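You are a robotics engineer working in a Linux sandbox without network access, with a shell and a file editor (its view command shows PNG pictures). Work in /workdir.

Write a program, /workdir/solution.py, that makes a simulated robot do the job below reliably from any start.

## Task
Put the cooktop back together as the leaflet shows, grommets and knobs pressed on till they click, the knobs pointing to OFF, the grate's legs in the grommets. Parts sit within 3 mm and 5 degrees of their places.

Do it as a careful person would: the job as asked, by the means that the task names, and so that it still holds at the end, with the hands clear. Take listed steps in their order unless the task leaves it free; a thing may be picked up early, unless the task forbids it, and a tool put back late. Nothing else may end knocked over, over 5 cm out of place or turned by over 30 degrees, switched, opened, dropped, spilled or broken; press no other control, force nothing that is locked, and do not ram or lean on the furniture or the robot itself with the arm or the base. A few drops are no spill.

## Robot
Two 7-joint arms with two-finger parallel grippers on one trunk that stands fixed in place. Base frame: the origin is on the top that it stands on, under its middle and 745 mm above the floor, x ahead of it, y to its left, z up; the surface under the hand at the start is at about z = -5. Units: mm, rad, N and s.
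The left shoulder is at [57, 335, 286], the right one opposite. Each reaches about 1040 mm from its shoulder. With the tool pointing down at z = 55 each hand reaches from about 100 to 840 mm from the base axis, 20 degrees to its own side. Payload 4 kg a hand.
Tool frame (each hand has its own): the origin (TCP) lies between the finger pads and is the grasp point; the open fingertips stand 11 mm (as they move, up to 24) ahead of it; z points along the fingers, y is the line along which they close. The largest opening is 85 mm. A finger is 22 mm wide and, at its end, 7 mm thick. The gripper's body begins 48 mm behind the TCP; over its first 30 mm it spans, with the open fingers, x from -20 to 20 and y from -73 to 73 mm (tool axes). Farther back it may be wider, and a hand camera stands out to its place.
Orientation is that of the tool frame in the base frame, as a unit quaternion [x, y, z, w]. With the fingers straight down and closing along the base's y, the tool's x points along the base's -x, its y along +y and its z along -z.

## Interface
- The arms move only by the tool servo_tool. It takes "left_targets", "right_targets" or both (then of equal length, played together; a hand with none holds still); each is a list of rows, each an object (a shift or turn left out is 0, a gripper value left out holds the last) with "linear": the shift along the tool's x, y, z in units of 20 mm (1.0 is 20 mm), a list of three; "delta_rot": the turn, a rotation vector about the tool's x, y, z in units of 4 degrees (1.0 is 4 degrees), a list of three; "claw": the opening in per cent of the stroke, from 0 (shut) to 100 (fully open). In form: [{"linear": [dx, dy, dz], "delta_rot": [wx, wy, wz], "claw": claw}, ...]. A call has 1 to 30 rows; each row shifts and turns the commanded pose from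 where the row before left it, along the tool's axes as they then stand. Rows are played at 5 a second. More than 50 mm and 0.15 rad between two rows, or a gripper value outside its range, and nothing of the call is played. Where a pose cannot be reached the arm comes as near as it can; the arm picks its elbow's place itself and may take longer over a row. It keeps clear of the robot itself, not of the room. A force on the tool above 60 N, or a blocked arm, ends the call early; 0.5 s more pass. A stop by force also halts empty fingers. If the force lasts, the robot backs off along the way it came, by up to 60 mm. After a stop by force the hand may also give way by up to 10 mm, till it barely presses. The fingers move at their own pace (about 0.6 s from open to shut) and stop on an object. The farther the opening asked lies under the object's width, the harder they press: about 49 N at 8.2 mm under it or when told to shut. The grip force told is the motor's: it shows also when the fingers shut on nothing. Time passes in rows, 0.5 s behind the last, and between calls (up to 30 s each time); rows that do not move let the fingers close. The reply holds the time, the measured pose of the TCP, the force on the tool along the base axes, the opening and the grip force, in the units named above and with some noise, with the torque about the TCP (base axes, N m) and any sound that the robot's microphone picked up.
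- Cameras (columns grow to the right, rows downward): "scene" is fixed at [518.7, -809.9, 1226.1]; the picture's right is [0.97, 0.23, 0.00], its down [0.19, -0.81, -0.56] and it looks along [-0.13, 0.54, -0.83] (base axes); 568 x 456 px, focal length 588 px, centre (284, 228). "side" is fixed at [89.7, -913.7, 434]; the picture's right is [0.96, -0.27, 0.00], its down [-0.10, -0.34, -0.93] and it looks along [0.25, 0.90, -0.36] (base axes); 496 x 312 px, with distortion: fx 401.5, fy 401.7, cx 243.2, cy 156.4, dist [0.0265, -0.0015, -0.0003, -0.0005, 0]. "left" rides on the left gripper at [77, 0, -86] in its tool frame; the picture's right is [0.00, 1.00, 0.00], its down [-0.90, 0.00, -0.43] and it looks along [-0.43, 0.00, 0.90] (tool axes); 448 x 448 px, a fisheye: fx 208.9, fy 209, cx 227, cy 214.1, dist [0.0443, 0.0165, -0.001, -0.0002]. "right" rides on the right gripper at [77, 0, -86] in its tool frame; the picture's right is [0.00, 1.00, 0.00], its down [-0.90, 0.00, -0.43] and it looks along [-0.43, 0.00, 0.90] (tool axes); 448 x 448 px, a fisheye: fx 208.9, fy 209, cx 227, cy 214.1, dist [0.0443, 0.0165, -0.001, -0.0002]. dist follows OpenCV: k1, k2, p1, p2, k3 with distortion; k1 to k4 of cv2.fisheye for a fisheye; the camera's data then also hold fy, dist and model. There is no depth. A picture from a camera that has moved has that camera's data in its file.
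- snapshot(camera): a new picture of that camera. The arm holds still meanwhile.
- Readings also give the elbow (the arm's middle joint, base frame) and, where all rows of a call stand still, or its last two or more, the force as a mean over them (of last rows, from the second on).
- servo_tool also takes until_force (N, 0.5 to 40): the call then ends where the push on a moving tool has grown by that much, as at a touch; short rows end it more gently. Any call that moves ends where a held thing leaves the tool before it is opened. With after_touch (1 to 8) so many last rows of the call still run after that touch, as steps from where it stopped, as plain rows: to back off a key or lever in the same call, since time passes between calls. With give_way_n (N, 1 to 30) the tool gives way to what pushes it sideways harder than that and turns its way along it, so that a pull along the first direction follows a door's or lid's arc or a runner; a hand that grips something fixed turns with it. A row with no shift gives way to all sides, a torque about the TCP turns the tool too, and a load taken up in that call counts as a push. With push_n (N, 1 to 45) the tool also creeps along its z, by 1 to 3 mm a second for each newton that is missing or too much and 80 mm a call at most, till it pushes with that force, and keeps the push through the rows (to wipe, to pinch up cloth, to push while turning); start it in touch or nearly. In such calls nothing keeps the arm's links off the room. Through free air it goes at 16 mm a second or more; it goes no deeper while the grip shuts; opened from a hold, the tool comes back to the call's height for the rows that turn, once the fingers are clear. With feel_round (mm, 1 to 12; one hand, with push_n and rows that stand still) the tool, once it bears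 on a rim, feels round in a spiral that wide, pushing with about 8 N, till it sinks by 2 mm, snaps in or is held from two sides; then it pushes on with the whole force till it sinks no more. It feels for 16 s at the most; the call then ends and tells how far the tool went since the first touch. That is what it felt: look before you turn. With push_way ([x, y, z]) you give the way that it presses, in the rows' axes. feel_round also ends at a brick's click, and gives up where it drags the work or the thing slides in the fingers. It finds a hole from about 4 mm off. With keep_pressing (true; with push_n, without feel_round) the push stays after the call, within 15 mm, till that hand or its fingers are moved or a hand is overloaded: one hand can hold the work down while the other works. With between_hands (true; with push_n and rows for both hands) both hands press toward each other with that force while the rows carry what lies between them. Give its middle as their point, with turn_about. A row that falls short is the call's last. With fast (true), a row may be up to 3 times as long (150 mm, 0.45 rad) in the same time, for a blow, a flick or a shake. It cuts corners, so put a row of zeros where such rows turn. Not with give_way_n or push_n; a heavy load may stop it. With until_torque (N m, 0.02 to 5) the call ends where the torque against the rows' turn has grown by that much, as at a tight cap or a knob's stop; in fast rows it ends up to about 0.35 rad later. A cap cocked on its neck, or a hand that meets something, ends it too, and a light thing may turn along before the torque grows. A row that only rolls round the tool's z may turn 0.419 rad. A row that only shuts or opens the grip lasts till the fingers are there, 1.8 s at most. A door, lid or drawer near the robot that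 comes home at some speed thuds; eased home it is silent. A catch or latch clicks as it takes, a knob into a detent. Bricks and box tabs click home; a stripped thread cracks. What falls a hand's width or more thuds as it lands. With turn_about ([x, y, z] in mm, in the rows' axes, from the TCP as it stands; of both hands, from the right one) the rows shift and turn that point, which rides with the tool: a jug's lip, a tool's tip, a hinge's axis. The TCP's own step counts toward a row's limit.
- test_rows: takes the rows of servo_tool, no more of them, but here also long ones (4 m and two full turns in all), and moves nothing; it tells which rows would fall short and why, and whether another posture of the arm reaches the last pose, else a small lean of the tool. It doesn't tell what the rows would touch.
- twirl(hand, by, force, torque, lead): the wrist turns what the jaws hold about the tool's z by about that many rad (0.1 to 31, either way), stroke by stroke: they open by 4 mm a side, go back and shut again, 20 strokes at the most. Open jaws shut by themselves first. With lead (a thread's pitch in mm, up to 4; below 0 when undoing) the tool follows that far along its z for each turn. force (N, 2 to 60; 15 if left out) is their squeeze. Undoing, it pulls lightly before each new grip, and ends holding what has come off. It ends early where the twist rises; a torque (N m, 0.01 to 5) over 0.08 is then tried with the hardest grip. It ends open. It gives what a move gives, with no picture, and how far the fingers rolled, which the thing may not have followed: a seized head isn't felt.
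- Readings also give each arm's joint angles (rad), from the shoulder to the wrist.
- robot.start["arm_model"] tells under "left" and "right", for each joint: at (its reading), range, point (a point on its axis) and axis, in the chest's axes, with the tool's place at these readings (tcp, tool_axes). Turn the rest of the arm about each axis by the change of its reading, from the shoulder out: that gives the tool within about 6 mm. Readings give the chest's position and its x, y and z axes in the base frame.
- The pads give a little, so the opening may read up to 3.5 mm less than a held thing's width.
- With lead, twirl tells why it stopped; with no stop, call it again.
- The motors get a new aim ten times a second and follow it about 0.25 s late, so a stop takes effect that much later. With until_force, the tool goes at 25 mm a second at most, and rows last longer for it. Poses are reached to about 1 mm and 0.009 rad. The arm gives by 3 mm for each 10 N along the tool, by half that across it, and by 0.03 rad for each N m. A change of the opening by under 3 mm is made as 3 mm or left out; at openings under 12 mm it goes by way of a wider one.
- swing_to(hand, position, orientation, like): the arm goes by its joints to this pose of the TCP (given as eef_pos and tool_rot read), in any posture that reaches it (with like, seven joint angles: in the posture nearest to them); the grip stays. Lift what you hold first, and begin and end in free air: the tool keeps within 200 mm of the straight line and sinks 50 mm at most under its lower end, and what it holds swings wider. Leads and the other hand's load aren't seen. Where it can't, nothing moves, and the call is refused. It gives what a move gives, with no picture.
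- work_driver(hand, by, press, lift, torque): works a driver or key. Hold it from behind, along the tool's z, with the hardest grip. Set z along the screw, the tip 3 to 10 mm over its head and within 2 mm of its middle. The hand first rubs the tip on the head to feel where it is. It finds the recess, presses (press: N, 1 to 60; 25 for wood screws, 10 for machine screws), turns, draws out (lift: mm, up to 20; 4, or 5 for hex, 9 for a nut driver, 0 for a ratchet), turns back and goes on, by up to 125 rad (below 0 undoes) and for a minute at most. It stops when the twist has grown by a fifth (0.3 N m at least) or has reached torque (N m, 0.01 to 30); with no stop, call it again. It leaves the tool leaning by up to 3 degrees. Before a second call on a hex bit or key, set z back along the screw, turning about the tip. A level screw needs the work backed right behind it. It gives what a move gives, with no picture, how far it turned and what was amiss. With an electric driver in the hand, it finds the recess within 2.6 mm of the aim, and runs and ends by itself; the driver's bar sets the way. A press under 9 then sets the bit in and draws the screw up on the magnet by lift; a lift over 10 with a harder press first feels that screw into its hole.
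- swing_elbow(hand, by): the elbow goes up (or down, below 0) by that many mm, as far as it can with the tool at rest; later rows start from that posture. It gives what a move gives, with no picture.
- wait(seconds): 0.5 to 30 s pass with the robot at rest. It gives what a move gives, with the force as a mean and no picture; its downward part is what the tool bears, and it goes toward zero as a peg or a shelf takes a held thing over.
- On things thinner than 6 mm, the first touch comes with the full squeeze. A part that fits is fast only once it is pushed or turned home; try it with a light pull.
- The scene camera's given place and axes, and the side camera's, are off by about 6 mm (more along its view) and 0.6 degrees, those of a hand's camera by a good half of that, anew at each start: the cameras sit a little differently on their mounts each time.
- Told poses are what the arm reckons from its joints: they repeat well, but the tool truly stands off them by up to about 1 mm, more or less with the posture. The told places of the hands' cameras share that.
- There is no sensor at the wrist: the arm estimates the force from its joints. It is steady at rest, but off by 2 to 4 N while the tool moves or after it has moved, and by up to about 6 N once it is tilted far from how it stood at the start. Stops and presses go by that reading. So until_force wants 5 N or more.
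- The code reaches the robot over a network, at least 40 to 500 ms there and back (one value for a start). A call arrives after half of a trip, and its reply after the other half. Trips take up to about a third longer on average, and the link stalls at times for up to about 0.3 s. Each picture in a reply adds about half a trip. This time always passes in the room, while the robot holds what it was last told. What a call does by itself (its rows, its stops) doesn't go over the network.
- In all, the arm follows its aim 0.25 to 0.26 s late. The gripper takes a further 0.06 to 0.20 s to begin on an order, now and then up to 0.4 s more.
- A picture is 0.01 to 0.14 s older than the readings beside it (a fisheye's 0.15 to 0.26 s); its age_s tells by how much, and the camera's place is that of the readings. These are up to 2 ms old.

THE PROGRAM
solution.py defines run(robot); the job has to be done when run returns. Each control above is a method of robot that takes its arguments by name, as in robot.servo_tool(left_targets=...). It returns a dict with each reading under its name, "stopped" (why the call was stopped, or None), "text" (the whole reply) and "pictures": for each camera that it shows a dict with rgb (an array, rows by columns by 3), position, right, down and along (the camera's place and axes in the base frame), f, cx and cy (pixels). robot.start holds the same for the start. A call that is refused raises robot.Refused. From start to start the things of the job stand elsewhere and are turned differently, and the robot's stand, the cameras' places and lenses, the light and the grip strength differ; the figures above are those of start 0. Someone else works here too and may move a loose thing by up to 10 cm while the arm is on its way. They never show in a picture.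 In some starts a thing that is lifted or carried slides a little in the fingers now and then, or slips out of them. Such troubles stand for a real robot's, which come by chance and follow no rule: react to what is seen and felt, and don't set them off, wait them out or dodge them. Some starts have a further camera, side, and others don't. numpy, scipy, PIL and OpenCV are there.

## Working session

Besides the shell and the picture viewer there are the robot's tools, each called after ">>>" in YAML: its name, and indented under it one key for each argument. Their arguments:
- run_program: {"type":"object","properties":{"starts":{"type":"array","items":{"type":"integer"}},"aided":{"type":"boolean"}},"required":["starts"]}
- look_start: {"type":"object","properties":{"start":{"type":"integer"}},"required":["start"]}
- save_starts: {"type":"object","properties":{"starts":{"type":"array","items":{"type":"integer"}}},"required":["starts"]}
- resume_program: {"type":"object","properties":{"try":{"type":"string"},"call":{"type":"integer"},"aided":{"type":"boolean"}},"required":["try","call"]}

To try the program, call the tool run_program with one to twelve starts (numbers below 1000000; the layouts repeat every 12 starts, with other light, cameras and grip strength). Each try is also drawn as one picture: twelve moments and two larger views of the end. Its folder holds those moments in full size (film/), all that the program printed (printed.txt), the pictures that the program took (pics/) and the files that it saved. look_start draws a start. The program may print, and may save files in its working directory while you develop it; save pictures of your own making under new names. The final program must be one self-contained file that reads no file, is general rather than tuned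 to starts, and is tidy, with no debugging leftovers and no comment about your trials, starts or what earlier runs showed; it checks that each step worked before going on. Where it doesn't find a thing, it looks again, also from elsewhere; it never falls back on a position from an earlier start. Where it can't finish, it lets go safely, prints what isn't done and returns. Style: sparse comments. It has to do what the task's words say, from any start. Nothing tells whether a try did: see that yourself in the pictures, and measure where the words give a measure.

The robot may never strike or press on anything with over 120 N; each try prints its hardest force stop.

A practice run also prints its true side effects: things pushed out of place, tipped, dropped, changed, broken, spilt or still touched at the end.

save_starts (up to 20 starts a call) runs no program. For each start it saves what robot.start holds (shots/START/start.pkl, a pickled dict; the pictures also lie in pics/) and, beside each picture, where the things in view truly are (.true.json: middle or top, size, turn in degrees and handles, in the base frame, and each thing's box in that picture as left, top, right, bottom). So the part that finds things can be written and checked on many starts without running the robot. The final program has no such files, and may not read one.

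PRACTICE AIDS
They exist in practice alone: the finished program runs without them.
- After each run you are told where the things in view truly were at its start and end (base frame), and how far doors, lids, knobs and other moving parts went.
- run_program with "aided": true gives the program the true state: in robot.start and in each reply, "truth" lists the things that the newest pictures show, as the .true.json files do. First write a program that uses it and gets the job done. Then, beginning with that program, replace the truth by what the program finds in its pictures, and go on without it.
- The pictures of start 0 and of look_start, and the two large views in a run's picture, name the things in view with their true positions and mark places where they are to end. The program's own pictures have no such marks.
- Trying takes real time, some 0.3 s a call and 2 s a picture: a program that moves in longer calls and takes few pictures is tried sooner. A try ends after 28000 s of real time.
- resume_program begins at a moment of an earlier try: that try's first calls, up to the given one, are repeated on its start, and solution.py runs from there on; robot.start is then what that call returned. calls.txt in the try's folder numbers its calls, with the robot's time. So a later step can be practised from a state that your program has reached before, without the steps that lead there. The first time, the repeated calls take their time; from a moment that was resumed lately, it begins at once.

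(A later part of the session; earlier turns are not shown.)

```bash
cd /workdir && cat src/aa_geometry.py src/ab_hand.py src/b_parts.py src/e_arm.py
```

```text
"""Reassembles a two-burner gas cooktop with two arms. Units: mm, rad, N."""
import heapq
import itertools
from collections import Counter
from dataclasses import dataclass

import cv2
import numpy as np
from numpy.linalg import inv, norm
from scipy.spatial.transform import Rotation

PI = np.pi
DEG = PI / 180
X, Y, Z = np.eye(3)


# ---------------------------------------------------------------- geometry

def unit(v):
    return v / (norm(v, axis=-1, keepdims=True) + 1e-12)


def frame(place=(0, 0, 0), turn=(0, 0, 0)):
    pose = np.eye(4)
    pose[:3, :3] = cv2.Rodrigues(np.array(turn, float))[0]
    pose[:3, 3] = place
    return pose


def frame_from(place, y, z):
    pose = frame(place)
    pose[:3, :3] = np.column_stack([np.cross(y, z), y, z])
    return pose


def apply(pose, points):
    return np.asarray(points, float) @ pose[:3, :3].T + pose[:3, 3]


def turn_of(pose):
    return Rotation.from_matrix(pose[:3, :3]).as_rotvec()


def tilt_of(pose):
    return np.arccos(np.clip(pose[2, 2], -1, 1))


def raised(pose, by):
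    return frame(by * Z) @ pose


def gap(a, b):
    return norm(a[:3, 3] - b[:3, 3])


def circle(count):
    return np.arange(count) * 2 * PI / count


def pointing_down(place, yaw, lean=0.0):
    return frame(place, yaw * Z) @ frame(turn=(PI - lean) * Y)


class Solid:
    """A union of boxes and cylinders."""

    def __init__(self, poses=(), halves=(), rounds=()):
        self.poses = np.reshape(poses, (-1, 4, 4))
        self.halves = np.reshape(halves, (-1, 3)).astype(float)
        self.rounds = np.array(rounds, bool)

    def __add__(self, other):
        return Solid(np.r_[self.poses, other.poses], np.r_[self.halves, other.halves],
                     np.r_[self.rounds, other.rounds])

    def at(self, pose):
        return Solid(pose @ self.poses, self.halves, self.rounds)

    def grown(self, by):
        return Solid(self.poses, self.halves + by, self.rounds)

    def clearance(self, balls, enough=40.0):
        """Least distance to balls given as rows of x, y, z, radius."""
        offsets = balls[:, :3] - self.poses[:, None, :3, 3]
        bounds = norm(self.halves, axis=1)[:, None] + balls[:, 3] + enough
        k, n = np.nonzero(np.einsum('kni,kni->kn', offsets, offsets) < bounds ** 2)
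        local = np.abs(np.einsum('kji,kj->ki', self.poses[k, :3, :3], offsets[k, n]))
        rounds = self.rounds[k]
        local[rounds, 0] = np.hypot(local[rounds, 0], local[rounds, 1])
        local[rounds, 1] = 0
        out = local - self.halves[k]
        distance = norm(np.maximum(out, 0), axis=1) + np.minimum(out.max(1), 0)
        return (distance - balls[n, 3]).min(initial=enough)

    def covers(self, eye, points, in_front=False):
        """Which of the sight lines from the eye through the points meet the solid."""
        rays = unit(points - eye)
        middles = self.poses[:, :3, 3] - eye
        reach = (middles ** 2).sum(1) - (self.halves ** 2).sum(1)
        k, n = np.nonzero((middles @ rays.T) ** 2 > reach[:, None])
        o = np.einsum('kji,kj->ki', self.poses[:, :3, :3], -middles)[k]
        v = np.einsum('kji,kj->ki', self.poses[k, :3, :3], rays[n]) + 1e-12
        half = (self.halves[k] + 0.005) * np.sign(v)
        enter, leave = ((-half - o) / v).max(1), ((half - o) / v).min(1)
        a, b = (v[:, :2] ** 2).sum(1), (o * v)[:, :2].sum(1)
        root = np.sqrt(np.maximum(b * b - a * ((o[:, :2] ** 2).sum(1) - half[:, 0] ** 2), 0))
        enter = np.where(self.rounds[k], np.maximum(enter, (-b - root) / a), enter)
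        leave = np.where(self.rounds[k], np.minimum(leave, (-b + root) / a), leave)
        met = (enter < leave) & (leave > 0)
        if in_front:
            met &= enter < norm(points[n] - eye, axis=1)
        return np.bincount(n[met], minlength=len(points)) > 0

    def edges(self, pitch, eye=np.zeros(3)):
        """Points and tangents on all edges, and on the flanks of cylinders as the eye sees them."""
        points, tangents = [], []
        for pose, half, is_round in zip(self.poses, self.halves, self.rounds):
            if is_round:
                a = circle(int(max(12, 2 * PI * half[0] / pitch)))
                for z in {-half[2], half[2]}:
                    points.append(apply(pose, np.c_[np.cos(a), np.sin(a), 0 * a] * half + z * Z))
                    tangents.append(np.c_[-np.sin(a), np.cos(a), 0 * a] @ pose[:3, :3].T)
                e = (eye - pose[:3, 3]) @ pose[:3, :3]
                spread = np.arccos(min(1, half[0] / (np.hypot(e[0], e[1]) + 1e-9)))
                flanks = np.arctan2(e[1], e[0]) + np.array([-spread, spread])
                lines = [(half * (np.cos(f), np.sin(f), 0), 2) for f in flanks]
            else:
                lines = [(half * np.roll((0, s, t), i), i) for i in range(3)
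                         for s in (-1, 1) for t in (-1, 1)]
            for middle, i in lines:
                count = int(round(2 * half[i] / pitch))
                steps = ((np.arange(count) + 0.5) * 2 / max(count, 1) - 1) * half[i]
                points.append(apply(pose, middle) + steps[:, None] * pose[:3, i])
                tangents.append(np.tile(pose[:3, i], (count, 1)))
        return np.vstack(points), np.vstack(tangents)

    def lowest(self):
        return self.edges(3)[0][:, 2].min()

    def outline(self, eye, pitch):
        """Points on the silhouette and their outward directions."""
        points, tangents = self.edges(pitch, eye)
        out = unit(np.cross(points - eye, tangents))
        probes = np.vstack([points + out * s for s in (0.12, -0.12, 2.0, -2.0)])
        ahead, behind, far_ahead, far_behind = self.covers(eye, probes).reshape(4, -1)
        keep = (behind & ~ahead & ~far_ahead) | (ahead & ~behind & ~far_behind)
        return points[keep], np.where(ahead[:, None], -out, out)[keep]


def union(solids):
    return sum(solids, Solid())


def box(middle, size, turn=(0, 0, 0)):
    return Solid(frame(middle, turn), np.divide(size, 2), [False])


def drum(radius, low, high, at=(0, 0)):
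    return Solid(frame((*at, (low + high) / 2)), (radius, radius, (high - low) / 2), [True])


def hoop(radius, thickness, low, high, at=(0, 0)):
    stave = box((radius + thickness / 2, 0, (low + high) / 2), (thickness, 0.4 * radius, high - low))
    return union(stave.at(frame((*at, 0), angle * Z)) for angle in circle(16))


def rod(a, b, radius):
    a, b = np.array(a, float), np.array(b, float)
    axis = unit(b - a)
    across = unit(np.cross(axis, np.eye(3)[np.abs(axis).argmin()]))
    return Solid(frame_from((a + b) / 2, across, axis), (radius, radius, norm(b - a) / 2), [True])


def as_balls(points, radius):
    return np.c_[points, np.full(len(points), radius)]


def balls_at(pose, balls):
    return np.c_[apply(pose, balls[:, :3]), balls[:, 3]]


# ---------------------------------------------------------------- the hand

CAMERA = np.array([77.0, 0.0, -86.0])
FULL_OPENING = 85.0


def fingertip(opening):
    """How far the fingertips stand ahead of the TCP."""
    return np.sqrt(57.15 ** 2 - (opening / 2 - 4.9) ** 2) - 33.2


def finger_shape(opening):
    """What the hand hides from its own camera, in the tool frame."""
    tip, y = fingertip(opening), opening / 2
    shape = box((0, 0, -68), (44, 150, 40))
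    for s in (-1, 1):
        shape += box((0, s * (y + 3.3), tip - 20), (22, 7, 40))
        shape += box((0, s * (y + 7), tip - 28), (22, 13, 43))
        shape += box((0, s * (y + 14), tip - 58), (38, 34, 38))
        shape += box((0, s * (y / 2 + 28), tip / 2 - 58), (38, 58, 28))
    return shape


def hand_balls(opening):
    """Balls that enclose the fingers, the gripper, its cameras and the wrist."""
    tip, y = fingertip(opening), opening / 2
    side = [(x, y + 3.3, tip - 3.2, 3.5) for x in (-8, 0, 8)]
    side += [(x, y + 6.3, tip - back, 8) for x in (-5, 5) for back in (13, 23, 33, 43)]
    side += [(x, y + 14, tip - 54, 17) for x in (-7, 7)]
    side += [(0, y / 2 + 36, -50, 22), (0, 57, -72, 25), (0, 20, -70, 29), (56, 24, -163, 40)]
    middle = [(82, 0, -100, 31), (55, 0, -113, 20), (0, 0, -309, 62)]
    middle += [(0, 0, z, 52) for z in (-112, -155, -200, -250)]
    return np.vstack([side, np.multiply(side, (1, -1, 1, 1)), middle])


# ---------------------------------------------------------------- the cooktop and its parts
# The cooktop's frame lies on its plate between the burners, with y away from the knobs.
# A part's frame lies under its middle, with z up as it is mounted.

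PLATE_HEIGHT = 45.0
CORNERS = [(x, y) for y in (72.5, -72.5) for x in (-155, 155)]
BURNERS = [(-85, 0), (85, 0)]
SPINDLES = [(-85, -112.7), (85, -112.7)]
OFF_MARKS = np.array([(-85, -88, 0), (85, -88, 0)])
WELLS = union(drum(55, 0, 0, at) for at in BURNERS)
HUBS = union(drum(15, -10, 11, at) for at in BURNERS)
OPENINGS = WELLS + union(drum(5.25, 0, 0, at) for at in CORNERS)
HOB_CASE = box((0, -25, -PLATE_HEIGHT / 2), (360, 235, PLATE_HEIGHT))
HOB = (box((0, -25, -27), (360, 235, 36))
       + union(box((0, y, -5), (360, depth, 10)) for y, depth in ((73.75, 37.5), (-98.75, 87.5)))
       + union(box((x, 0, -5), (width, 110, 10)) for x, width in ((-160, 40), (0, 60), (160, 40)))
       + union(hoop(55, 20, -10, 0, at) for at in BURNERS) + HUBS
       + union(drum(3, 0, 13, at) for at in SPINDLES))

# The leaflet's frame lies in the middle of its lower edge, with x toward the wall.
LEAFLET_SLOPE = frame(turn=-54 * DEG * Y)
LEAFLET_FOOT = box((20, 0, 0), (40, 420, 0))
LEAFLET_SHEET = box((164, 0, 0), (328, 420, 0)).at(LEAFLET_SLOPE)
LEAFLET = box((164, 0, -80), (328, 420, 160)).at(LEAFLET_SLOPE)
BLOCK = box((0, 0, 6.5), (175, 40, 13))
BLOCK_LOOKS = [(box((0, 0, 13), (175, 40, 0)), 'bright'),
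               (union(drum(5, 13, 13, (x, 0)) for x in (-67.5, -22.5, 22.5, 67.5)), 'dark')]

# The table's frame lies at its far right corner, between the wall and a counter.
TABLE_CORNER = box((-350, 600, 0), (700, 1200, 0))
TABLE = box((0, 0, -50), (4000, 4000, 100))
OFF_TABLE = (box((298, 600, 0), (600, 3000, 20)) + box((-500, -280, 0), (1400, 600, 20))
             + box((-1090, 600, 0), (600, 3000, 20)))
WALL_AND_COUNTER = (box((103, 600, 0), (200, 3000, 2600), -1.5 * DEG * Y)
                    + box((-500, -310, 0), (1400, 600, 370)))
NOT_YET_SEEN = box((0, 0, 0), (3000, 3000, 560)) + box((750, 0, 500), (200, 3000, 1600))
WORK_MIDDLE, WORK_SIZE = (400, 130), (960, 1620)

BAR_HEIGHT = 42.0
GRATE_TIPPINGS = [frame(BAR_HEIGHT * Z, (x, y, 0)) @ frame(-BAR_HEIGHT * Z)
                  for x, y in ((0.25, 0), (-0.25, 0), (0, 0.14), (0, -0.14))]
GRATE_LOOKALIKES = [frame((x, y, 0)) for x in (-77, 0, 77) for y in (-72.5, 0, 72.5)]
POINTER = box((0, 8.6, 27.4), (2.9, 13.7, 0))


def grate_shape():
    bars = [((0, -72.5), (0, 72.5)), ((-62, 0), (62, 0))]
    for s in (-1, 1):
        bars += [((-155, 72.5 * s), (155, 72.5 * s)), ((155 * s, -72.5), (155 * s, 72.5)),
                 ((155 * s, 0), (108 * s, 0))]
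        bars += [((x, 72.5 * s), (x, 23 * s)) for x, _ in BURNERS]
    return (union(rod((*a, BAR_HEIGHT), (*b, BAR_HEIGHT), 3) for a, b in bars)
            + union(drum(3, 0, 44, at) for at in CORNERS))


@dataclass(eq=False)
class Grip:
    pose: np.ndarray  # of the tool, in the part's frame
    width: float
    cost: float


def grips(width, tip, lowest, yaws=circle(24), aside=0.0, along=(0,), cost=0.0, most_lean=60):
    """Grips with the fingertips at a height, or higher where a corner would sink below lowest."""
    found = []
    for yaw, x, degrees in itertools.product(yaws, along, range(-most_lean, most_lean + 1, 15)):
        lean = degrees * DEG
        height = max(tip, lowest + 11 * abs(np.sin(lean)))
        for off in (0, -4 * np.sign(lean)) if abs(degrees) > 15 else (0, -5, 5):
            tips = pointing_down((x + 5 * np.sin(lean) + off, aside, height), 0, lean)
            found.append(Grip(frame(turn=yaw * Z) @ tips @ frame(-fingertip(width) * Z), width,
                              cost + abs(lean) + 2 * lean ** 2 + 0.15 * abs(off)))
    return found


@dataclass(eq=False)
class Kind:
    name: str
    shape: Solid
    radius: float
    height: float
    entry: float          # how far above its seat it first meets its counterpart
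    grips: list           # with which it can be mounted
    waist: float = 0.0    # height of its widest section, if the fingers can span that
    tilts: tuple = (0,)   # in which it can be set down, in degrees
    turns: int = 24       # how many ways round it fits
    clicks: bool = False
    squeeze: float = 0.0  # the opening asked for while holding it
    marks: tuple = ()     # layers of (shape, tone) on its flat faces
    shiny: bool = False   # its sides mirror their surroundings, so only its marks show
    walls: Solid = None   # what the fingers meet, if it is hollow

    def looks(self, pose=np.eye(4)):
        """The layers of (shape, tone) by which it is seen."""
        if self.shiny and pose[2, 2] > 0.97:
            return self.marks
        return [(self.shape, 'any' if self.shiny else 'dark'), *self.marks]

    def resting(self, place, yaw=0.0, tilt=0.0):
        """Its pose with the middle over a place on which it rests."""
        pose = frame(turn=yaw * Z) @ frame(turn=tilt * DEG * X) @ frame(-self.height / 2 * Z)
        return raised(frame(place) @ pose, -self.shape.at(pose).lowest())


def crown(name, radius, stem, leaning):
    marks = ((drum(radius + 0.3, 26, 26), 'grey'), (drum(radius - 4.2, 25, 25), 'dark'),
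             (drum(stem, 0, 0).at(frame(turn=PI * X)), 'any'))
    return Kind(name, drum(stem, 0, 11) + drum(radius, 11, 26), radius, 26, 12,
                grips(2 * radius, 13, 8), waist=18.5, tilts=(0, leaning, 60, 90, 180),
                marks=marks, shiny=True)


def cap(name, radius):
    shape = drum(radius - 8, 0, 6) + drum(radius + 0.3, 6, 12) + drum(0.7 * radius, 12, 13.5)
    return Kind(name, shape, radius, 14, 6, grips(2 * radius, 4, 1.5), waist=9, tilts=(0, 70, 180))


GROMMET = Kind('grommet', drum(4.6, 0, 7) + drum(9, 7, 18), 9, 18, 7, grips(18, 9, 4.5),
               waist=12.5, tilts=(0, 56, 92, 180), clicks=True, squeeze=11)
RING = Kind('drip ring', drum(42, 0, 8) + drum(53.3, 8, 19), 53, 20, 21,
            grips(2.5, 11.5, 10.5, aside=51, most_lean=30)
            + grips(2.5, 11.5, 10.5, aside=-51, most_lean=30),
            marks=((drum(16.7, 0.5, 0.5), 'bright'),),
            walls=drum(42, 0, 2) + hoop(42, 8, 0, 8) + hoop(49.5, 3, 8, 19))
LARGE_CROWN, SMALL_CROWN = crown('large crown', 27, 9.7, 34), crown('small crown', 20, 7.5, 41)
LARGE_CAP, SMALL_CAP = cap('large cap', 29), cap('small cap', 22)
GRATE = Kind('grate', grate_shape(), 175, 45, 9,
             grips(6, 28, 22, circle(4), along=(-19, 19), most_lean=45), turns=2)
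KNOB = Kind('knob', drum(18, 0, 7) + drum(17, 7, 13.5) + box((0, 0, 20), (12, 31.4, 14)), 18, 27,
            12, grips(12, 15.5, 15, (PI / 2, -PI / 2), most_lean=45), waist=7,
            tilts=(0, 30, 110, 180), turns=1, clicks=True, marks=((POINTER, 'bright'),))

# The leaflet's steps in their order: each part and its seat on the cooktop.
STEPS = ([(GROMMET, (*at, -7)) for at in CORNERS]
         + [(RING, (*at, -9.5)) for at in BURNERS]
         + [(LARGE_CROWN, (*BURNERS[0], -1)), (SMALL_CROWN, (*BURNERS[1], -1))]
         + [(LARGE_CAP, (*BURNERS[0], 19)), (SMALL_CAP, (*BURNERS[1], 19))]
         + [(GRATE, (0, 0, 2))]
         + [(KNOB, (*at, 1)) for at in SPINDLES])


@dataclass(eq=False)
class Part:
    kind: Kind
    pose: np.ndarray

    @property
    def solid(self):
        return self.kind.shape.at(self.pose)

    @property
    def middle(self):
        return apply(self.pose, self.kind.height / 2 * Z)

    @property
    def stands(self):
        return abs(self.pose[2, 2]) > 0.97

    def waist_grips(self):
        """Grips from above, however it lies."""
        kind, axis = self.kind, self.pose[:3, 2]
        if not kind.waist:
            return []
        waist, floor = apply(self.pose, kind.waist * Z), self.solid.lowest()
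        heading = np.arctan2(*(self.pose[1::-1, 0] if self.stands else axis[1::-1]))
        base = inv(self.pose) @ frame((*waist[:2], floor), heading * Z)
        askew = 0 if self.stands else 4 if kind.radius < 20 else np.inf
        return [Grip(base @ grip.pose, grip.width,
                     grip.cost + (askew if abs(grip.pose[0, 1]) > 0.1 else 0))
                for depth, cost in ((4.5, 0), (1.5, 1.5))
                for grip in grips(2 * kind.radius, waist[2] - floor - depth, 1.5, cost=cost)]


class Setback(Exception):
    """A step did not work this time."""


# ---------------------------------------------------------------- the arms

UPPER_ARM, FOREARM, WRIST_TO_TCP = 420.8, 314.3, 309.5
SWIVELS = np.array([0, -0.35, 0.35, -0.7, 0.7])
POSTURE_LOW = np.array([-2.4, -0.6, -1.0, 0.4, -2.0, -1.9, -2.85])
POSTURE_HIGH = np.array([2.4, 1.7, 1.0, 2.47, 2.0, 1.9, 2.85])
TRUNK = (drum(54, -10, 50) + drum(36, 50, 90) + box((-24, 0, 103), (176, 64, 40))
         + rod((0, 0, 110), (-165, 0, 730), 20))
WHOLE_HAND = drum(55, -360, -190) + box((25, 0, -83), (150, 150, 214))
STILL = {'linear': [0, 0, 0]}


def turns_about(axis, angles):
    angles = np.asarray(angles)
    matrices = Rotation.from_rotvec(angles.reshape(-1, 1) * axis).as_matrix()
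    return matrices.reshape(angles.shape + (3, 3))


class Arm:
    """One arm: its readings, its kinematics and its elementary moves."""

    def __init__(self, robot, side):
        self.robot, self.side = robot, side
        self.sign = 1 if side == 'left' else -1
        # A posture is the joint angles with these signs, so that both arms share one model.
        self.joint_signs = np.array([-self.sign, 1, self.sign, 1, self.sign, 1, self.sign])
        foot = robot.start['arm_model'][side]['point'][0]
        self.shoulder = np.add(robot.start['chest position'], (foot[0], foot[1], 0))
        self.mount = np.zeros(8)
        self.rest = np.array([0.5 * self.sign, -0.15, 0, 1.25, 0, 1.85, 0])
        self.sounds = ''
        self.read(robot.start)
        self.aim = self.pose

    def read(self, reply):
        self.pose = frame(reply[f'{self.side}_eef_pos'],
                          Rotation.from_quat(reply[f'{self.side}_tool_rot']).as_rotvec())
        self.posture = self.joint_signs * reply[f'{self.side}_joint angles']
        self.opening = reply[f'{self.side}_gripper_width']
        self.grip_force = reply[f'{self.side}_finger_force']
        self.force = np.array(reply[f'{self.side}_ft_force'])
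        self.sounds += str(reply.get('heard') or '')
        self.stopped = reply.get('stopped')

    @property
    def clicked(self):
        return 'snap' in self.sounds or 'click' in self.sounds

    def chain(self, posture):
        """The elbow, the wrist and the tool's pose in a posture."""
        pose, joints = frame(self.shoulder), []
        lengths = (0, 0, 0, UPPER_ARM, 0, FOREARM, WRIST_TO_TCP)
        for i, (length, angle) in enumerate(zip(lengths, posture)):
            pose = pose @ frame(length * Z, angle * (Y if i % 2 else Z))
            joints.append(pose[:3, 3])
        return joints[3], joints[5], pose @ frame(turn=PI * Z)

    def solve(self, poses, near):
        """The best posture for each tool pose and its cost, which is infinite out of reach."""
        poses = np.reshape(poses, (-1, 1, 4, 4))
        wrist = poses[..., :3, 3] - WRIST_TO_TCP * poses[..., :3, 2] - self.shoulder
        bend = np.arccos(np.clip(((wrist ** 2).sum(-1) - UPPER_ARM ** 2 - FOREARM ** 2)
                                 / (2 * UPPER_ARM * FOREARM), -1, 1))
        bend, swivel = np.broadcast_arrays(bend, SWIVELS)
        ahead, aside = FOREARM * np.sin(bend) * (np.cos(swivel), np.sin(swivel))
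        out = np.sqrt(np.maximum((wrist[..., :2] ** 2).sum(-1) - aside ** 2, 0))
        heading = np.arctan2(wrist[..., 1], wrist[..., 0]) - np.arctan2(aside, out)
        lean = (np.arctan2(out, wrist[..., 2])
                - np.arctan2(ahead, UPPER_ARM + FOREARM * np.cos(bend)))
        forearm = (turns_about(Z, heading) @ turns_about(Y, lean)
                   @ turns_about(Z, swivel) @ turns_about(Y, bend))
        rest = forearm.swapaxes(-1, -2) @ poses[..., :3, :3] * (-1, -1, 1)
        options = np.concatenate([np.stack(
            [heading, np.where(out > 0, lean, PI), swivel, bend,
             np.arctan2(s * rest[..., 1, 2], s * rest[..., 0, 2]),
             s * np.arccos(np.clip(rest[..., 2, 2], -1, 1)),
             np.arctan2(s * rest[..., 2, 1], -s * rest[..., 2, 0])], -1) for s in (1, -1)], 1)
        travel = np.abs(options - near)
        cost = 0.2 * travel.max(-1) + 0.05 * travel.sum(-1) + 0.3 * np.abs(options[..., 2])
        cost += np.sin(options[..., 4]) ** 2 * np.exp(-(options[..., 5] / 0.35) ** 2)
        cost += 2 * np.maximum(0.9 - options[..., 3], 0)
        cost[((options < POSTURE_LOW) | (options > POSTURE_HIGH)).any(-1)] = np.inf
        return options[np.arange(len(options)), cost.argmin(1)], cost.min(1)

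    def column(self):
        foot = self.shoulder[:2]
        return (drum(48, 0, self.shoulder[2] + 45, foot) + box((*foot, -5), (112, 112, 10))
                + box((foot[0] - 45, foot[1], 50), (40, 56, 100)))

    def shape(self, posture, hand=WHOLE_HAND):
        elbow, wrist, tool = self.chain(posture)
        return self.column() + rod(self.shoulder, elbow, 50) + rod(elbow, wrist, 50) + hand.at(tool)

    def play(self, rows, **options):
        self.read(self.robot.servo_tool(**{f'{self.side}_targets': rows}, **options))
        if self.stopped or 'push_n' in options or gap(self.aim, self.pose) > 3:
            self.aim = self.pose

    def slide(self, goal, step=20.0, **options):
        """Moves the tool in a straight line and tells whether it got there."""
        change = inv(self.aim) @ goal
        shift, turn = change[:3, 3], turn_of(change)
        count = int(np.clip(np.ceil(max(norm(shift) / step, norm(turn) / 0.08)), 1, 30))
        rows = [{'linear': (shift @ frame(turn=turn * i / count)[:3, :3] / count / 20).tolist(),
                 'delta_rot': np.round(turn / count / (4 * DEG), 6).tolist()} for i in range(count)]
        self.aim = goal
        self.play(rows, **options)
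        return not self.stopped and gap(self.pose, goal) < 3

    def shift(self, by, step=20.0, **options):
        return self.slide(frame(by) @ self.aim, step, **options)

    def centre_on(self, goal, point, tolerance):
        """Takes out the sideways error of a point that rides with the tool."""
        for _ in range(5):
            error = (apply(goal, point) - apply(self.pose, point)) * (1, 1, 0)
            if np.abs(error).max() <= tolerance:
                return
            self.shift(np.where(np.abs(error) > tolerance, error, 0))

    def push_down(self, force, rows=6, **options):
        self.play([STILL] * rows, push_n=force, push_way=(-self.pose[2, :3]).tolist(), **options)

    def set_opening(self, *openings):
        self.play([{'claw': min(100.0, 100 * opening / FULL_OPENING)} for opening in openings])

    def close_on(self, width, squeeze):
        """Shuts the fingers, or closes them step by step on something soft."""
        steps = [width + more for more in (5, 1.5, -2) if squeeze]
        self.set_opening(*(step for step in steps if step < self.opening - 3.3), squeeze)

    def swing(self, posture):
        goal = self.chain(posture)[2]
        try:
            self.read(self.robot.swing_to(
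                hand=self.side, position=goal[:3, 3].tolist(),
                orientation=Rotation.from_matrix(goal[:3, :3]).as_quat().tolist(),
                like=(posture * self.joint_signs).tolist()))
        except self.robot.Refused as refusal:
            raise Setback(f'the {self.side} arm refused a swing: {refusal}') from None
        arrived = not self.stopped and gap(self.pose, goal) < 3
        self.aim = goal if arrived else self.pose
        return arrived
```

```bash
cd /workdir && cat src/h_planning.py src/i_job.py; cat dev/rec.py dev/sub.py
```

```text
# ---------------------------------------------------------------- choosing grips

HIGH_LOOK, LOW_LOOK, HOVER = 85.0, 24.0, 24.0
SIDEWAYS = [side + off for side in (0, PI) for off in (-0.5, 0, 0.5)]


@dataclass
class Transfer:
    arm: Arm
    part: Part
    grip: Grip
    opening: float
    goal: np.ndarray         # the part's pose at the end
    cost: float
    held: np.ndarray = None  # the part's pose in the tool frame, while it is gripped

    @property
    def carried(self):
        return self.arm.pose @ self.held

    def load(self):
        return as_balls(self.part.kind.shape.at(self.held).edges(12)[0], 1)

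    def holds(self):
        squeeze, width = self.part.kind.squeeze, self.grip.width
        return (self.held is not None and self.arm.grip_force > (3 if squeeze else 15)
                and max(squeeze, 0.6 * width - 1.5) + 0.4 < self.arm.opening < 1.25 * width + 3)


class Planner(Explorer):
    """Decides which hand takes a part, and how."""

    def plan(self, arm, part, options, goals, limit):
        """The best way for an arm to bring a part to one of the goals, if it costs under limit."""
        def crowded(pose, opening, groups):
            balls = balls_at(pose, hand_balls(opening))
            balls = np.vstack([balls + (0, 0, lift, 0) for lift in (0, 20, 45, HIGH_LOOK)])
            return sum(crowding(solid.clearance(balls, 2 * wanted), wanted) for solid, wanted in groups)

        def reachable(poses, most_slope):
            costs = np.full(len(poses), np.inf)
            fair = (poses[:, 2, 2] < -0.2) & (np.abs(poses[:, 2, 1]) < most_slope)
            if fair.any():
                costs[fair] = self.reach_from_above(arm, poses[fair], HIGH_LOOK)
            return costs + 3 * np.abs(poses[:, 2, 1])

        def placing(pose, width):
            key = (width, *np.round(pose[:3].ravel(), 2))
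            if key not in known:
                known[key] = np.mean([crowded(raised(pose, 3.5), width + more, at_goal)
                                      for more in (0, 9)])
            return known[key]

        scene, known, best = self.scene, {}, None
        fixed = [(self.surroundings(arm), 20), (scene.table(), 1)]
        at_part, at_goal = (fixed + [(scene.things(part), wanted)] for wanted in (5, 1))
        taking = reachable(part.pose @ [grip.pose for grip in options], 0.65)
        taking += [grip.cost + 0.4 * self.rests(arm) for grip in options]
        for i in np.argsort(taking):
            grip = options[i]
            if taking[i] >= limit:
                break
            cost, opening = min((taking[i] + extra + crowded(part.pose @ grip.pose, opening, at_part),
                                 opening) for opening, extra
                                in ((grip.width + 16, 0), (grip.width + 7, 0.5)))
            if cost >= limit:
                continue
            costs = cost + reachable(goals @ grip.pose, 0.13)
            for k in np.argsort(costs):
                if costs[k] >= limit:
                    break
                total = costs[k] + placing(goals[k] @ grip.pose, grip.width)
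                if total < limit:
                    best, limit = Transfer(arm, part, grip, opening, goals[k], total), total
        return best

    def best_transfer(self, parts, options, goals, limit=np.inf):
        best = None
        for part, arm in itertools.product(parts, self.arms):
            best = self.plan(arm, part, options, np.array(goals), best.cost if best else limit) or best
        return best

    def free_spots(self, part, count=4):
        scene = self.scene
        around = scene.things(part) + scene.furniture + scene.off_table + scene.robot_base
        spots = np.mgrid[260:560:40, -460:700:40, :1].reshape(3, -1).T + scene.level * Z
        room = np.array([around.clearance(as_balls([spot + 10 * Z], part.kind.radius), 110)
                         for spot in spots])
        way = norm(spots - part.middle, axis=1) + norm(spots - scene.hob[:3, 3], axis=1)
        chosen = []
        for i in np.argsort(0.08 * way - room):
            if (room[i] > 10 and norm(spots[i] - part.middle) > 50
                    and all(norm(spots[i] - spot) > 130 for spot in chosen)):
                chosen.append(spots[i])
        return chosen[:count]

    def rearrangement(self, part):
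        """A transfer to a free spot that leaves the part as upright as can be."""
        spots, options = self.free_spots(part), part.kind.grips + part.waist_grips()
        best, limit = None, np.inf
        for tilt in part.kind.tilts if spots else ():
            rests = [part.kind.resting(spot, yaw, tilt)
                     for spot in spots for yaw in (SIDEWAYS if tilt % 180 else [0])]
            goals = [rest @ frame(turn=spin * Z) for rest in rests for spin in circle(24)]
            plan = self.best_transfer([part], options, goals, limit - tilt / 15)
            if plan:
                best, limit = plan, plan.cost + tilt / 15
        return best

    def making_room(self, parts):
        """A rearrangement of one of these parts, or else of a part next to them."""
        balls = as_balls([part.middle for part in parts], parts[0].kind.radius)
        neighbours = [other for other in self.scene.loose
                      if other not in parts and other.solid.clearance(balls) < 40]
        neighbours.sort(key=lambda other: other.solid.clearance(balls))
        return next(filter(None, map(self.rearrangement, parts + neighbours)), None)


# ---------------------------------------------------------------- the job

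ATTEMPTS = 10


class Job(Planner):

    def take(self, plan):
        arm, part, grip = plan.arm, plan.part, plan.grip
        note('plan', plan=plan)  # dev
        arm.set_opening(plan.opening)
        self.go(arm, raised(part.pose @ grip.pose, HIGH_LOOK))
        self.confirm(part, [self.look(arm)])
        arm.slide(raised(part.pose @ grip.pose, LOW_LOOK), 5, until_force=15)
        self.confirm(part, [self.look(arm)])
        goal = part.pose @ grip.pose
        arm.slide(raised(goal, arm.aim[2, 3] - goal[2, 3]))
        arm.centre_on(goal, fingertip(grip.width) * Z, 0.6)
        arm.shift((goal[2, 3] - arm.aim[2, 3]) * Z, 3, until_force=10)
        if gap(arm.pose, goal) > 2.5:
            self.failed.append((arm, arm.posture))
            raise Setback('the hand did not get down to it')
        error = (goal[:3, 3] - arm.pose[:3, 3]) @ goal[:3, :3]
        plan.held = frame(error * (1, 0, 1)) @ inv(grip.pose)
        self.scene.loose.remove(part)
        arm.close_on(grip.width, part.kind.squeeze)
        note('gripped', arm=arm, part=part, held=plan.held)  # dev
        if not plan.holds():
            self.failed.append((arm, arm.posture))
            self.scene.found_empty.append(part.middle)
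            raise Setback('the fingers did not close on it')
        arm.shift(10 * Z, 4)
        arm.shift(50 * Z, 10)
        if not self.check_hold(plan, self.look(arm)) and part.kind is GRATE:
            raise Setback('it shifted in the fingers')

    def check_hold(self, plan, view):
        """Makes sure that the part is still held, and tells whether the view shows just how."""
        arm, kind = plan.arm, plan.part.kind
        if not plan.holds():
            raise Setback('it slipped out of the fingers')
        note('held', arm=arm, part=plan.part, held=plan.held)  # dev
        if kind not in (RING, GRATE):
            return False
        pivot = arm.pose @ frame((fingertip(plan.grip.width) - 4) * Z)
        found = best_of((fit(kind.looks(), raised(plan.carried, -slide), [view], IN_FINGERS,
                             (5, 3, 2, 2), pivot=pivot) for slide in (0, 4)), 0.6)
        note('sag', arm=arm, part=plan.part, held=plan.held, found=found)  # dev
        if found:
            plan.held = inv(arm.pose) @ found.pose
        return found is not None

    def release(self, plan):
        plan.held = None
        plan.arm.set_opening(max(plan.grip.width + 9, plan.arm.opening + 4))
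        plan.arm.shift(HOVER * Z, 6)

    def set_down(self, plan, pose):
        """Sets the part down in a pose, or else gently wherever the hand is."""
        arm = plan.arm
        try:
            self.go(arm, raised(pose @ inv(plan.held), 35), plan.load())
        except Setback as setback:
            print(f'Setting the {plan.part.kind.name} down on the spot: {setback}')
        floor = min(self.scene.level, plan.part.kind.shape.at(pose).lowest())
        arm.shift((floor - plan.part.kind.shape.at(plan.carried).lowest() - 1) * Z, 2, until_force=7)
        note('down', arm=arm, part=plan.part, held=plan.held)  # dev
        self.release(plan)

    def insert(self, plan, seat):
        """Lowers the part into its seat and tells whether it went all the way in."""
        arm, part, scene, kind = plan.arm, plan.part, self.scene, plan.part.kind
        view = self.look(arm)
        self.check_hold(plan, view)
        found = scene.fit_hob(scene.hob, [view], kind.shape.at(plan.carried), plan.goal)
        note('hob', found=found, scene=scene, seat=plan.goal)  # dev
        if found.seen > 0.25 and found.score < 0.3:
            return False
        target = (found.pose if found.score > 0.8 else scene.hob) @ seat

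        def height():
            return plan.carried[2, 3] - target[2, 3]

        goal, allowed = target @ inv(plan.held), 6 if kind is RING else 3.5
        arm.slide(raised(goal, kind.entry + 7), 8)
        arm.centre_on(goal, plan.held[:3, 3], 0.35)
        arm.shift(-(height() + 8) * Z, 1.5, until_force=7)
        note('touch', arm=arm, part=part, held=plan.held, height=height())  # dev
        if height() > allowed and plan.holds():
            arm.push_down(10, feel_round=4)
            note('felt', arm=arm, part=part, held=plan.held, height=height())  # dev
        if kind is KNOB and height() < 7 and plan.holds():
            arm.push_down(45, rows=10)
            note('pushed', arm=arm, part=part, held=plan.held, height=height())  # dev
        if plan.holds() and (height() < allowed + 1 or arm.clicked):
            return True
        arm.slide(raised(goal, kind.entry + HOVER), 4)
        return False

    def press(self, part):
        """Presses a part home with the closed fingers."""
        arm, _ = self.touch(apply(part.pose, part.kind.height * Z), part.kind.entry + 10, part)
        for force in (25, 45):
            if not arm.clicked:
                arm.push_down(force, rows=10)
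                note('pressed', arm=arm, part=part, height=_)  # dev
        arm.shift(HOVER * Z, 6)
        return arm

    def mount(self, kind, place, awkward):
        """Makes one move toward mounting a part: into its seat, or to where it is easier to take."""
        scene = self.scene
        if not scene.loose_parts(kind):
            self.search([])
        parts = scene.loose_parts(kind)
        if not parts:
            raise Setback('none was found')
        seats = [scene.hob @ frame(place, yaw * Z) for yaw in circle(kind.turns)]
        direct = self.best_transfer(parts, kind.grips, seats)
        plan = (self.making_room(parts) if awkward or not direct else None) or direct
        if not plan:
            scene.loose = [part for part in scene.loose if part not in parts]
            self.search([part.middle for part in parts])
            raise Setback('the hands cannot get at it')
        arm = plan.arm
        try:
            self.take(plan)
            if plan is not direct:
                self.set_down(plan, plan.goal)
                self.search([arm.pose[:3, 3], plan.part.middle])
                return
            self.go(arm, raised(plan.goal @ inv(plan.held), kind.entry + HOVER), plan.load())
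            arm.sounds = ''
            seat = inv(scene.hob) @ plan.goal
            if not (self.insert(plan, seat) or self.insert(plan, seat)):
                self.failed.append((arm, arm.posture))
                raise Setback('it did not go into its seat')
        except Setback:
            self.recover(plan)
            raise
        self.release(plan)
        self.secure(arm, Part(kind, plan.goal))

    def secure(self, arm, part):
        """Presses a placed part home if it has to click, and checks that it sits in its seat."""
        scene, kind = self.scene, part.kind
        if kind.clicks and not arm.clicked:
            scene.loose.append(part)
            arm = self.press(part)
            if not arm.clicked:
                raise Setback('it did not click')
            scene.loose.remove(part)
        scene.mounted.append(part)
        arm.shift(40 * Z, 12)
        if scene.shows_seated(part, [self.look(arm)], 2):
            return
        views = self.recheck_hob()
        if not (kind.clicks or scene.shows_seated(part, views, 3)):
            scene.mounted.remove(part)
            self.search([part.middle])
            scene.loose = [other for other in scene.loose if gap(other.pose, part.pose) > 3]
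            if kind not in scene.missing():
                raise Setback('it did not stay in its seat')
            scene.mounted.append(part)

    def recover(self, plan):
        """Frees the hand after a setback and finds the part again."""
        arm, place = plan.arm, plan.arm.pose[:3, 3]
        note('recover', arm=arm, place=place)  # dev
        arm.read(self.robot.wait(seconds=0.5))
        if plan.holds():
            self.set_down(plan, plan.part.pose)
            self.search([arm.pose[:3, 3], place])
            self.recheck_hob()
            return
        if plan.held is not None:
            self.release(plan)
        elif place[2] < self.scene.level + 100:
            arm.shift(HOVER * Z, 6)
        self.search([place, plan.part.middle])

    def assemble(self):
        self.explore()
        for done, (kind, place) in enumerate(STEPS):
            for attempt in range(ATTEMPTS):
                try:
                    self.mount(kind, place, awkward=attempt == ATTEMPTS // 2)
                except Setback as setback:
                    print(f'Setback with the {kind.name}: {setback}.')
                if len(self.scene.mounted) > done:
                    break
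            else:
                raise Setback(f'the {kind.name} could not be mounted')

    def clear_hands(self):
        for arm in self.arms:
            try:
                self.park(arm)
            except Setback:
                arm.shift(100 * Z, until_force=15)


def run(robot):
    job = Job(robot)
    try:
        job.assemble()
        print('The cooktop is assembled.')
    except Setback as setback:
        left = STEPS[len(job.scene.mounted):]
        print(f'Stopped: {setback}. Not mounted: {", ".join(kind.name for kind, _ in left)}.')
    job.clear_hands()


# ---- development only
import sys, time, pickle, traceback
_NAMES={'grate grommet':GROMMET,'drip ring':RING,'large burner crown':LARGE_CROWN,'small burner crown':SMALL_CROWN,'large burner cap':LARGE_CAP,'small burner cap':SMALL_CAP,'gas knob':KNOB,'pan grate':GRATE}
_S={'truth':[],'clock':0,'n':0,'lines':[],'job':None}
np.set_printoptions(precision=1,suppress=True,linewidth=200)
_print=print
def print(*a):
    _log('!!',*a); _S.setdefault('said',[]).append(' '.join(map(str,a)))
def _log(*a): _S['lines'].append(f"{_S['n']:4d} {_S['clock']:5.0f} "+' '.join(map(str,a)))
def _err(kind,pose,axes=np.eye(3)):
    m=apply(pose,kind.height/2*Z); T=[t for t in _S['truth'] or [] if _NAMES.get(t['name']) is kind]
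    if not T: return ''
    t=min(T,key=lambda t:norm(m-t['centre']))
    s=f"true{(t['centre']-m)@axes} tilt {t['tilt']}/{tilt_of(pose)/DEG:.0f}"
    if kind.turns<3: s+=f" yaw {(t['yaw']-np.arctan2(pose[1,0],pose[0,0])/DEG+180/kind.turns)%(360/kind.turns)-180/kind.turns:.1f}"
    return s
def note(w,**k):
    o=[w];a=k.get('arm');p=k.get('part');f=k.get('found')
    if w=='candidate':
        if k['score']<.45: return
        o+=[p.kind.name,p.middle,'tilt %.0f'%(tilt_of(p.pose)/DEG),'%.2f'%k['score'],'TAKEN' if k['taken'] else '']
    elif w=='furniture': o+=[k['corner'][:2,3]]+[(x.pose[:2,3],'%.2f'%x.score) for x in(k['leaflet'],k['block']) if x]
    elif w=='explored': _S['job']=j=k['job']; o+=[a.mount*[1,1,1,573,573,573,1,1] for a in j.arms]+[apply(j.scene.hob,(0,-25,-45)),[x.name for x in j.scene.missing()]]
    elif w=='plan':
        _S['plan']=q=k['plan'];_S['when']=_rng.choice(_FAULTS) if _rng.random()<_P(q.part.kind) else None;yl=lambda P:'yaw %.0f lean %.0f'%(np.arctan2(-P[0,1],P[1,1])/DEG,np.arcsin(P[2,0])/DEG)
        o=['=====',q.part.kind.name,q.part.middle,q.arm.side,yl(q.part.pose@q.grip.pose),'->',yl(q.goal@q.grip.pose),'open',q.opening,'cost %.1f'%q.cost]
    elif w=='hob': d=f.pose@inv(k['scene'].hob); o+=['%.2f/%.2f'%(f.score,f.seen),np.round(apply(d,k['seat'][:3,3])-k['seat'][:3,3],2).tolist(),'%.2f'%(turn_of(d)[2]/DEG)]
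    else:
        if a: o+=[f'w {a.opening} g {a.grip_force} F{a.force}',a.sounds,str(a.stopped or '')[:30]]
        if 'height' in k: o+=['h %.1f'%k['height']]
        P=a.pose@k['held'] if 'held' in k else p.pose if p else None; ax=a.pose[:3,:3] if 'held' in k else np.eye(3)
        if f: o+=['fit %.2f/%.2f'%(f.score,f.seen),(apply(f.pose,p.kind.height/2*Z)-apply(P,p.kind.height/2*Z))@ax,turn_of(f.pose@inv(P))@ax/DEG]
        if p: o+=[_err(p.kind,f.pose if w=='confirm' else P,ax)]
        o+=[f'{x}={v}' for x,v in k.items() if x not in('arm','part','found','held','height')]
    _log(*o)
_rng=np.random.default_rng(0)
_P=globals().get('_P',lambda kind:0); _FAULTS=globals().get('_FAULTS',['swing'])
def _fault(robot,n,k):
    q=_S.get('plan')
    if not q or not _S['when'] or not q.holds() or n!='swing_to': return None
    a=q.arm;last=norm(np.subtract(k['position'],(q.goal@inv(q.held))[:3,3])[:2])<5
    if not last and (_S['when']=='late' or _rng.random()<.5): return None
    d=(np.array(k['position'])-a.pose[:3,3])*(_rng.uniform(.1,1) if _S['when']=='swing' else _rng.uniform(.75,1))@a.pose[:3,:3]
    t=turn_of(inv(a.pose)@frame(turn=Rotation.from_quat(k['orientation']).as_rotvec()))*.5
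    m=int(np.clip(max(norm(d)/25,norm(t)/.14)+1,3,30));_S['when']=None;_S['faults']=_S.get('faults',[])+[q.part.kind]
    rows=[{'linear':(d@frame(turn=t*i/m)[:3,:3]/m/20).tolist(),'delta_rot':(t/m/4/DEG).tolist()} for i in range(m)];rows[-2]['claw']=(q.grip.width+10)/.85
    robot.servo_tool(**{a.side+'_targets':rows});r=robot.servo_tool(**{a.side+'_targets':[{'claw':q.part.kind.squeeze/.85}]})
    return {**r,'stopped':'INJECTED'}
def _verdict(job):
    T=_S['all'];bad=[]
    for kind,place in STEPS:
        m=apply(job.scene.hob,np.add(place,kind.height/2*Z));c=[t for t in T if _NAMES.get(t['name']) is kind]
        t=min(c,key=lambda t:norm(m-t['centre']),default=None)
        if not t or norm(m-t['centre'])>2.8 or t['tilt']>4: bad.append((kind.name,t and t['centre'],t and t['tilt']))
    return bad[:2] or 'ALL SEATED'
_run = run
def run(robot):
    class Rec:
        def __init__(s): s.start=robot.start; s.Refused=robot.Refused; s.last=robot.start; s.log=[]
        def __getattr__(s,n):
            def f(**k):
                _S['n']+=1
                r=_fault(robot,n,k) or getattr(robot,n)(**k)
                if r.get('truth'): _S['truth']=_S['all']=r['truth']
                if n=='snapshot': s.log.append((k['camera'],r['pictures'][k['camera']],{**{a:b for a,b in s.last.items() if a not in('pictures','truth')},'n':_S['n']},r.get('truth')))
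                elif 'clock' in r:
                    s.last=r; _S['clock']=r['clock']
                    if r.get("heard") not in (None,"snap") or (r.get("stopped") and "it sank" not in r["stopped"] and ('until_force' not in k or 'as was asked' not in r['stopped'])): _log('  >>',n,r.get('heard'),r.get('stopped'))
                return r
            return f
    r=Rec(); t0=time.time()
    global _rng; _rng=np.random.default_rng(int(abs(sum(robot.start['left_eef_pos'])*10))+int(robot.start['pictures']['left']['rgb'].sum())%9973)
    try: _run(r)
    finally:
        pickle.dump((robot.start,r.log),open('rec.pkl','wb')); open('log.txt','w').write('\n'.join(_S['lines'])+'\n')
        if _S.get('all') and _S['job']: _S['all']=robot.snapshot(camera='scene')['truth']; _print(_verdict(_S['job']))
        _print(len(_S.get('said',[]))-1,'setbacks;',_S.get('said',[''])[-1][:70], 'cpu %.0f real %.0f'%(time.process_time(),time.time()-t0))
def sub(f,a,b):
    f='/workdir/'+f if '/' in f else '/workdir/src/'+f
    s=open(f).read(); assert s.count(a)==1,(f,a,s.count(a)); open(f,'w').write(s.replace(a,b))
```

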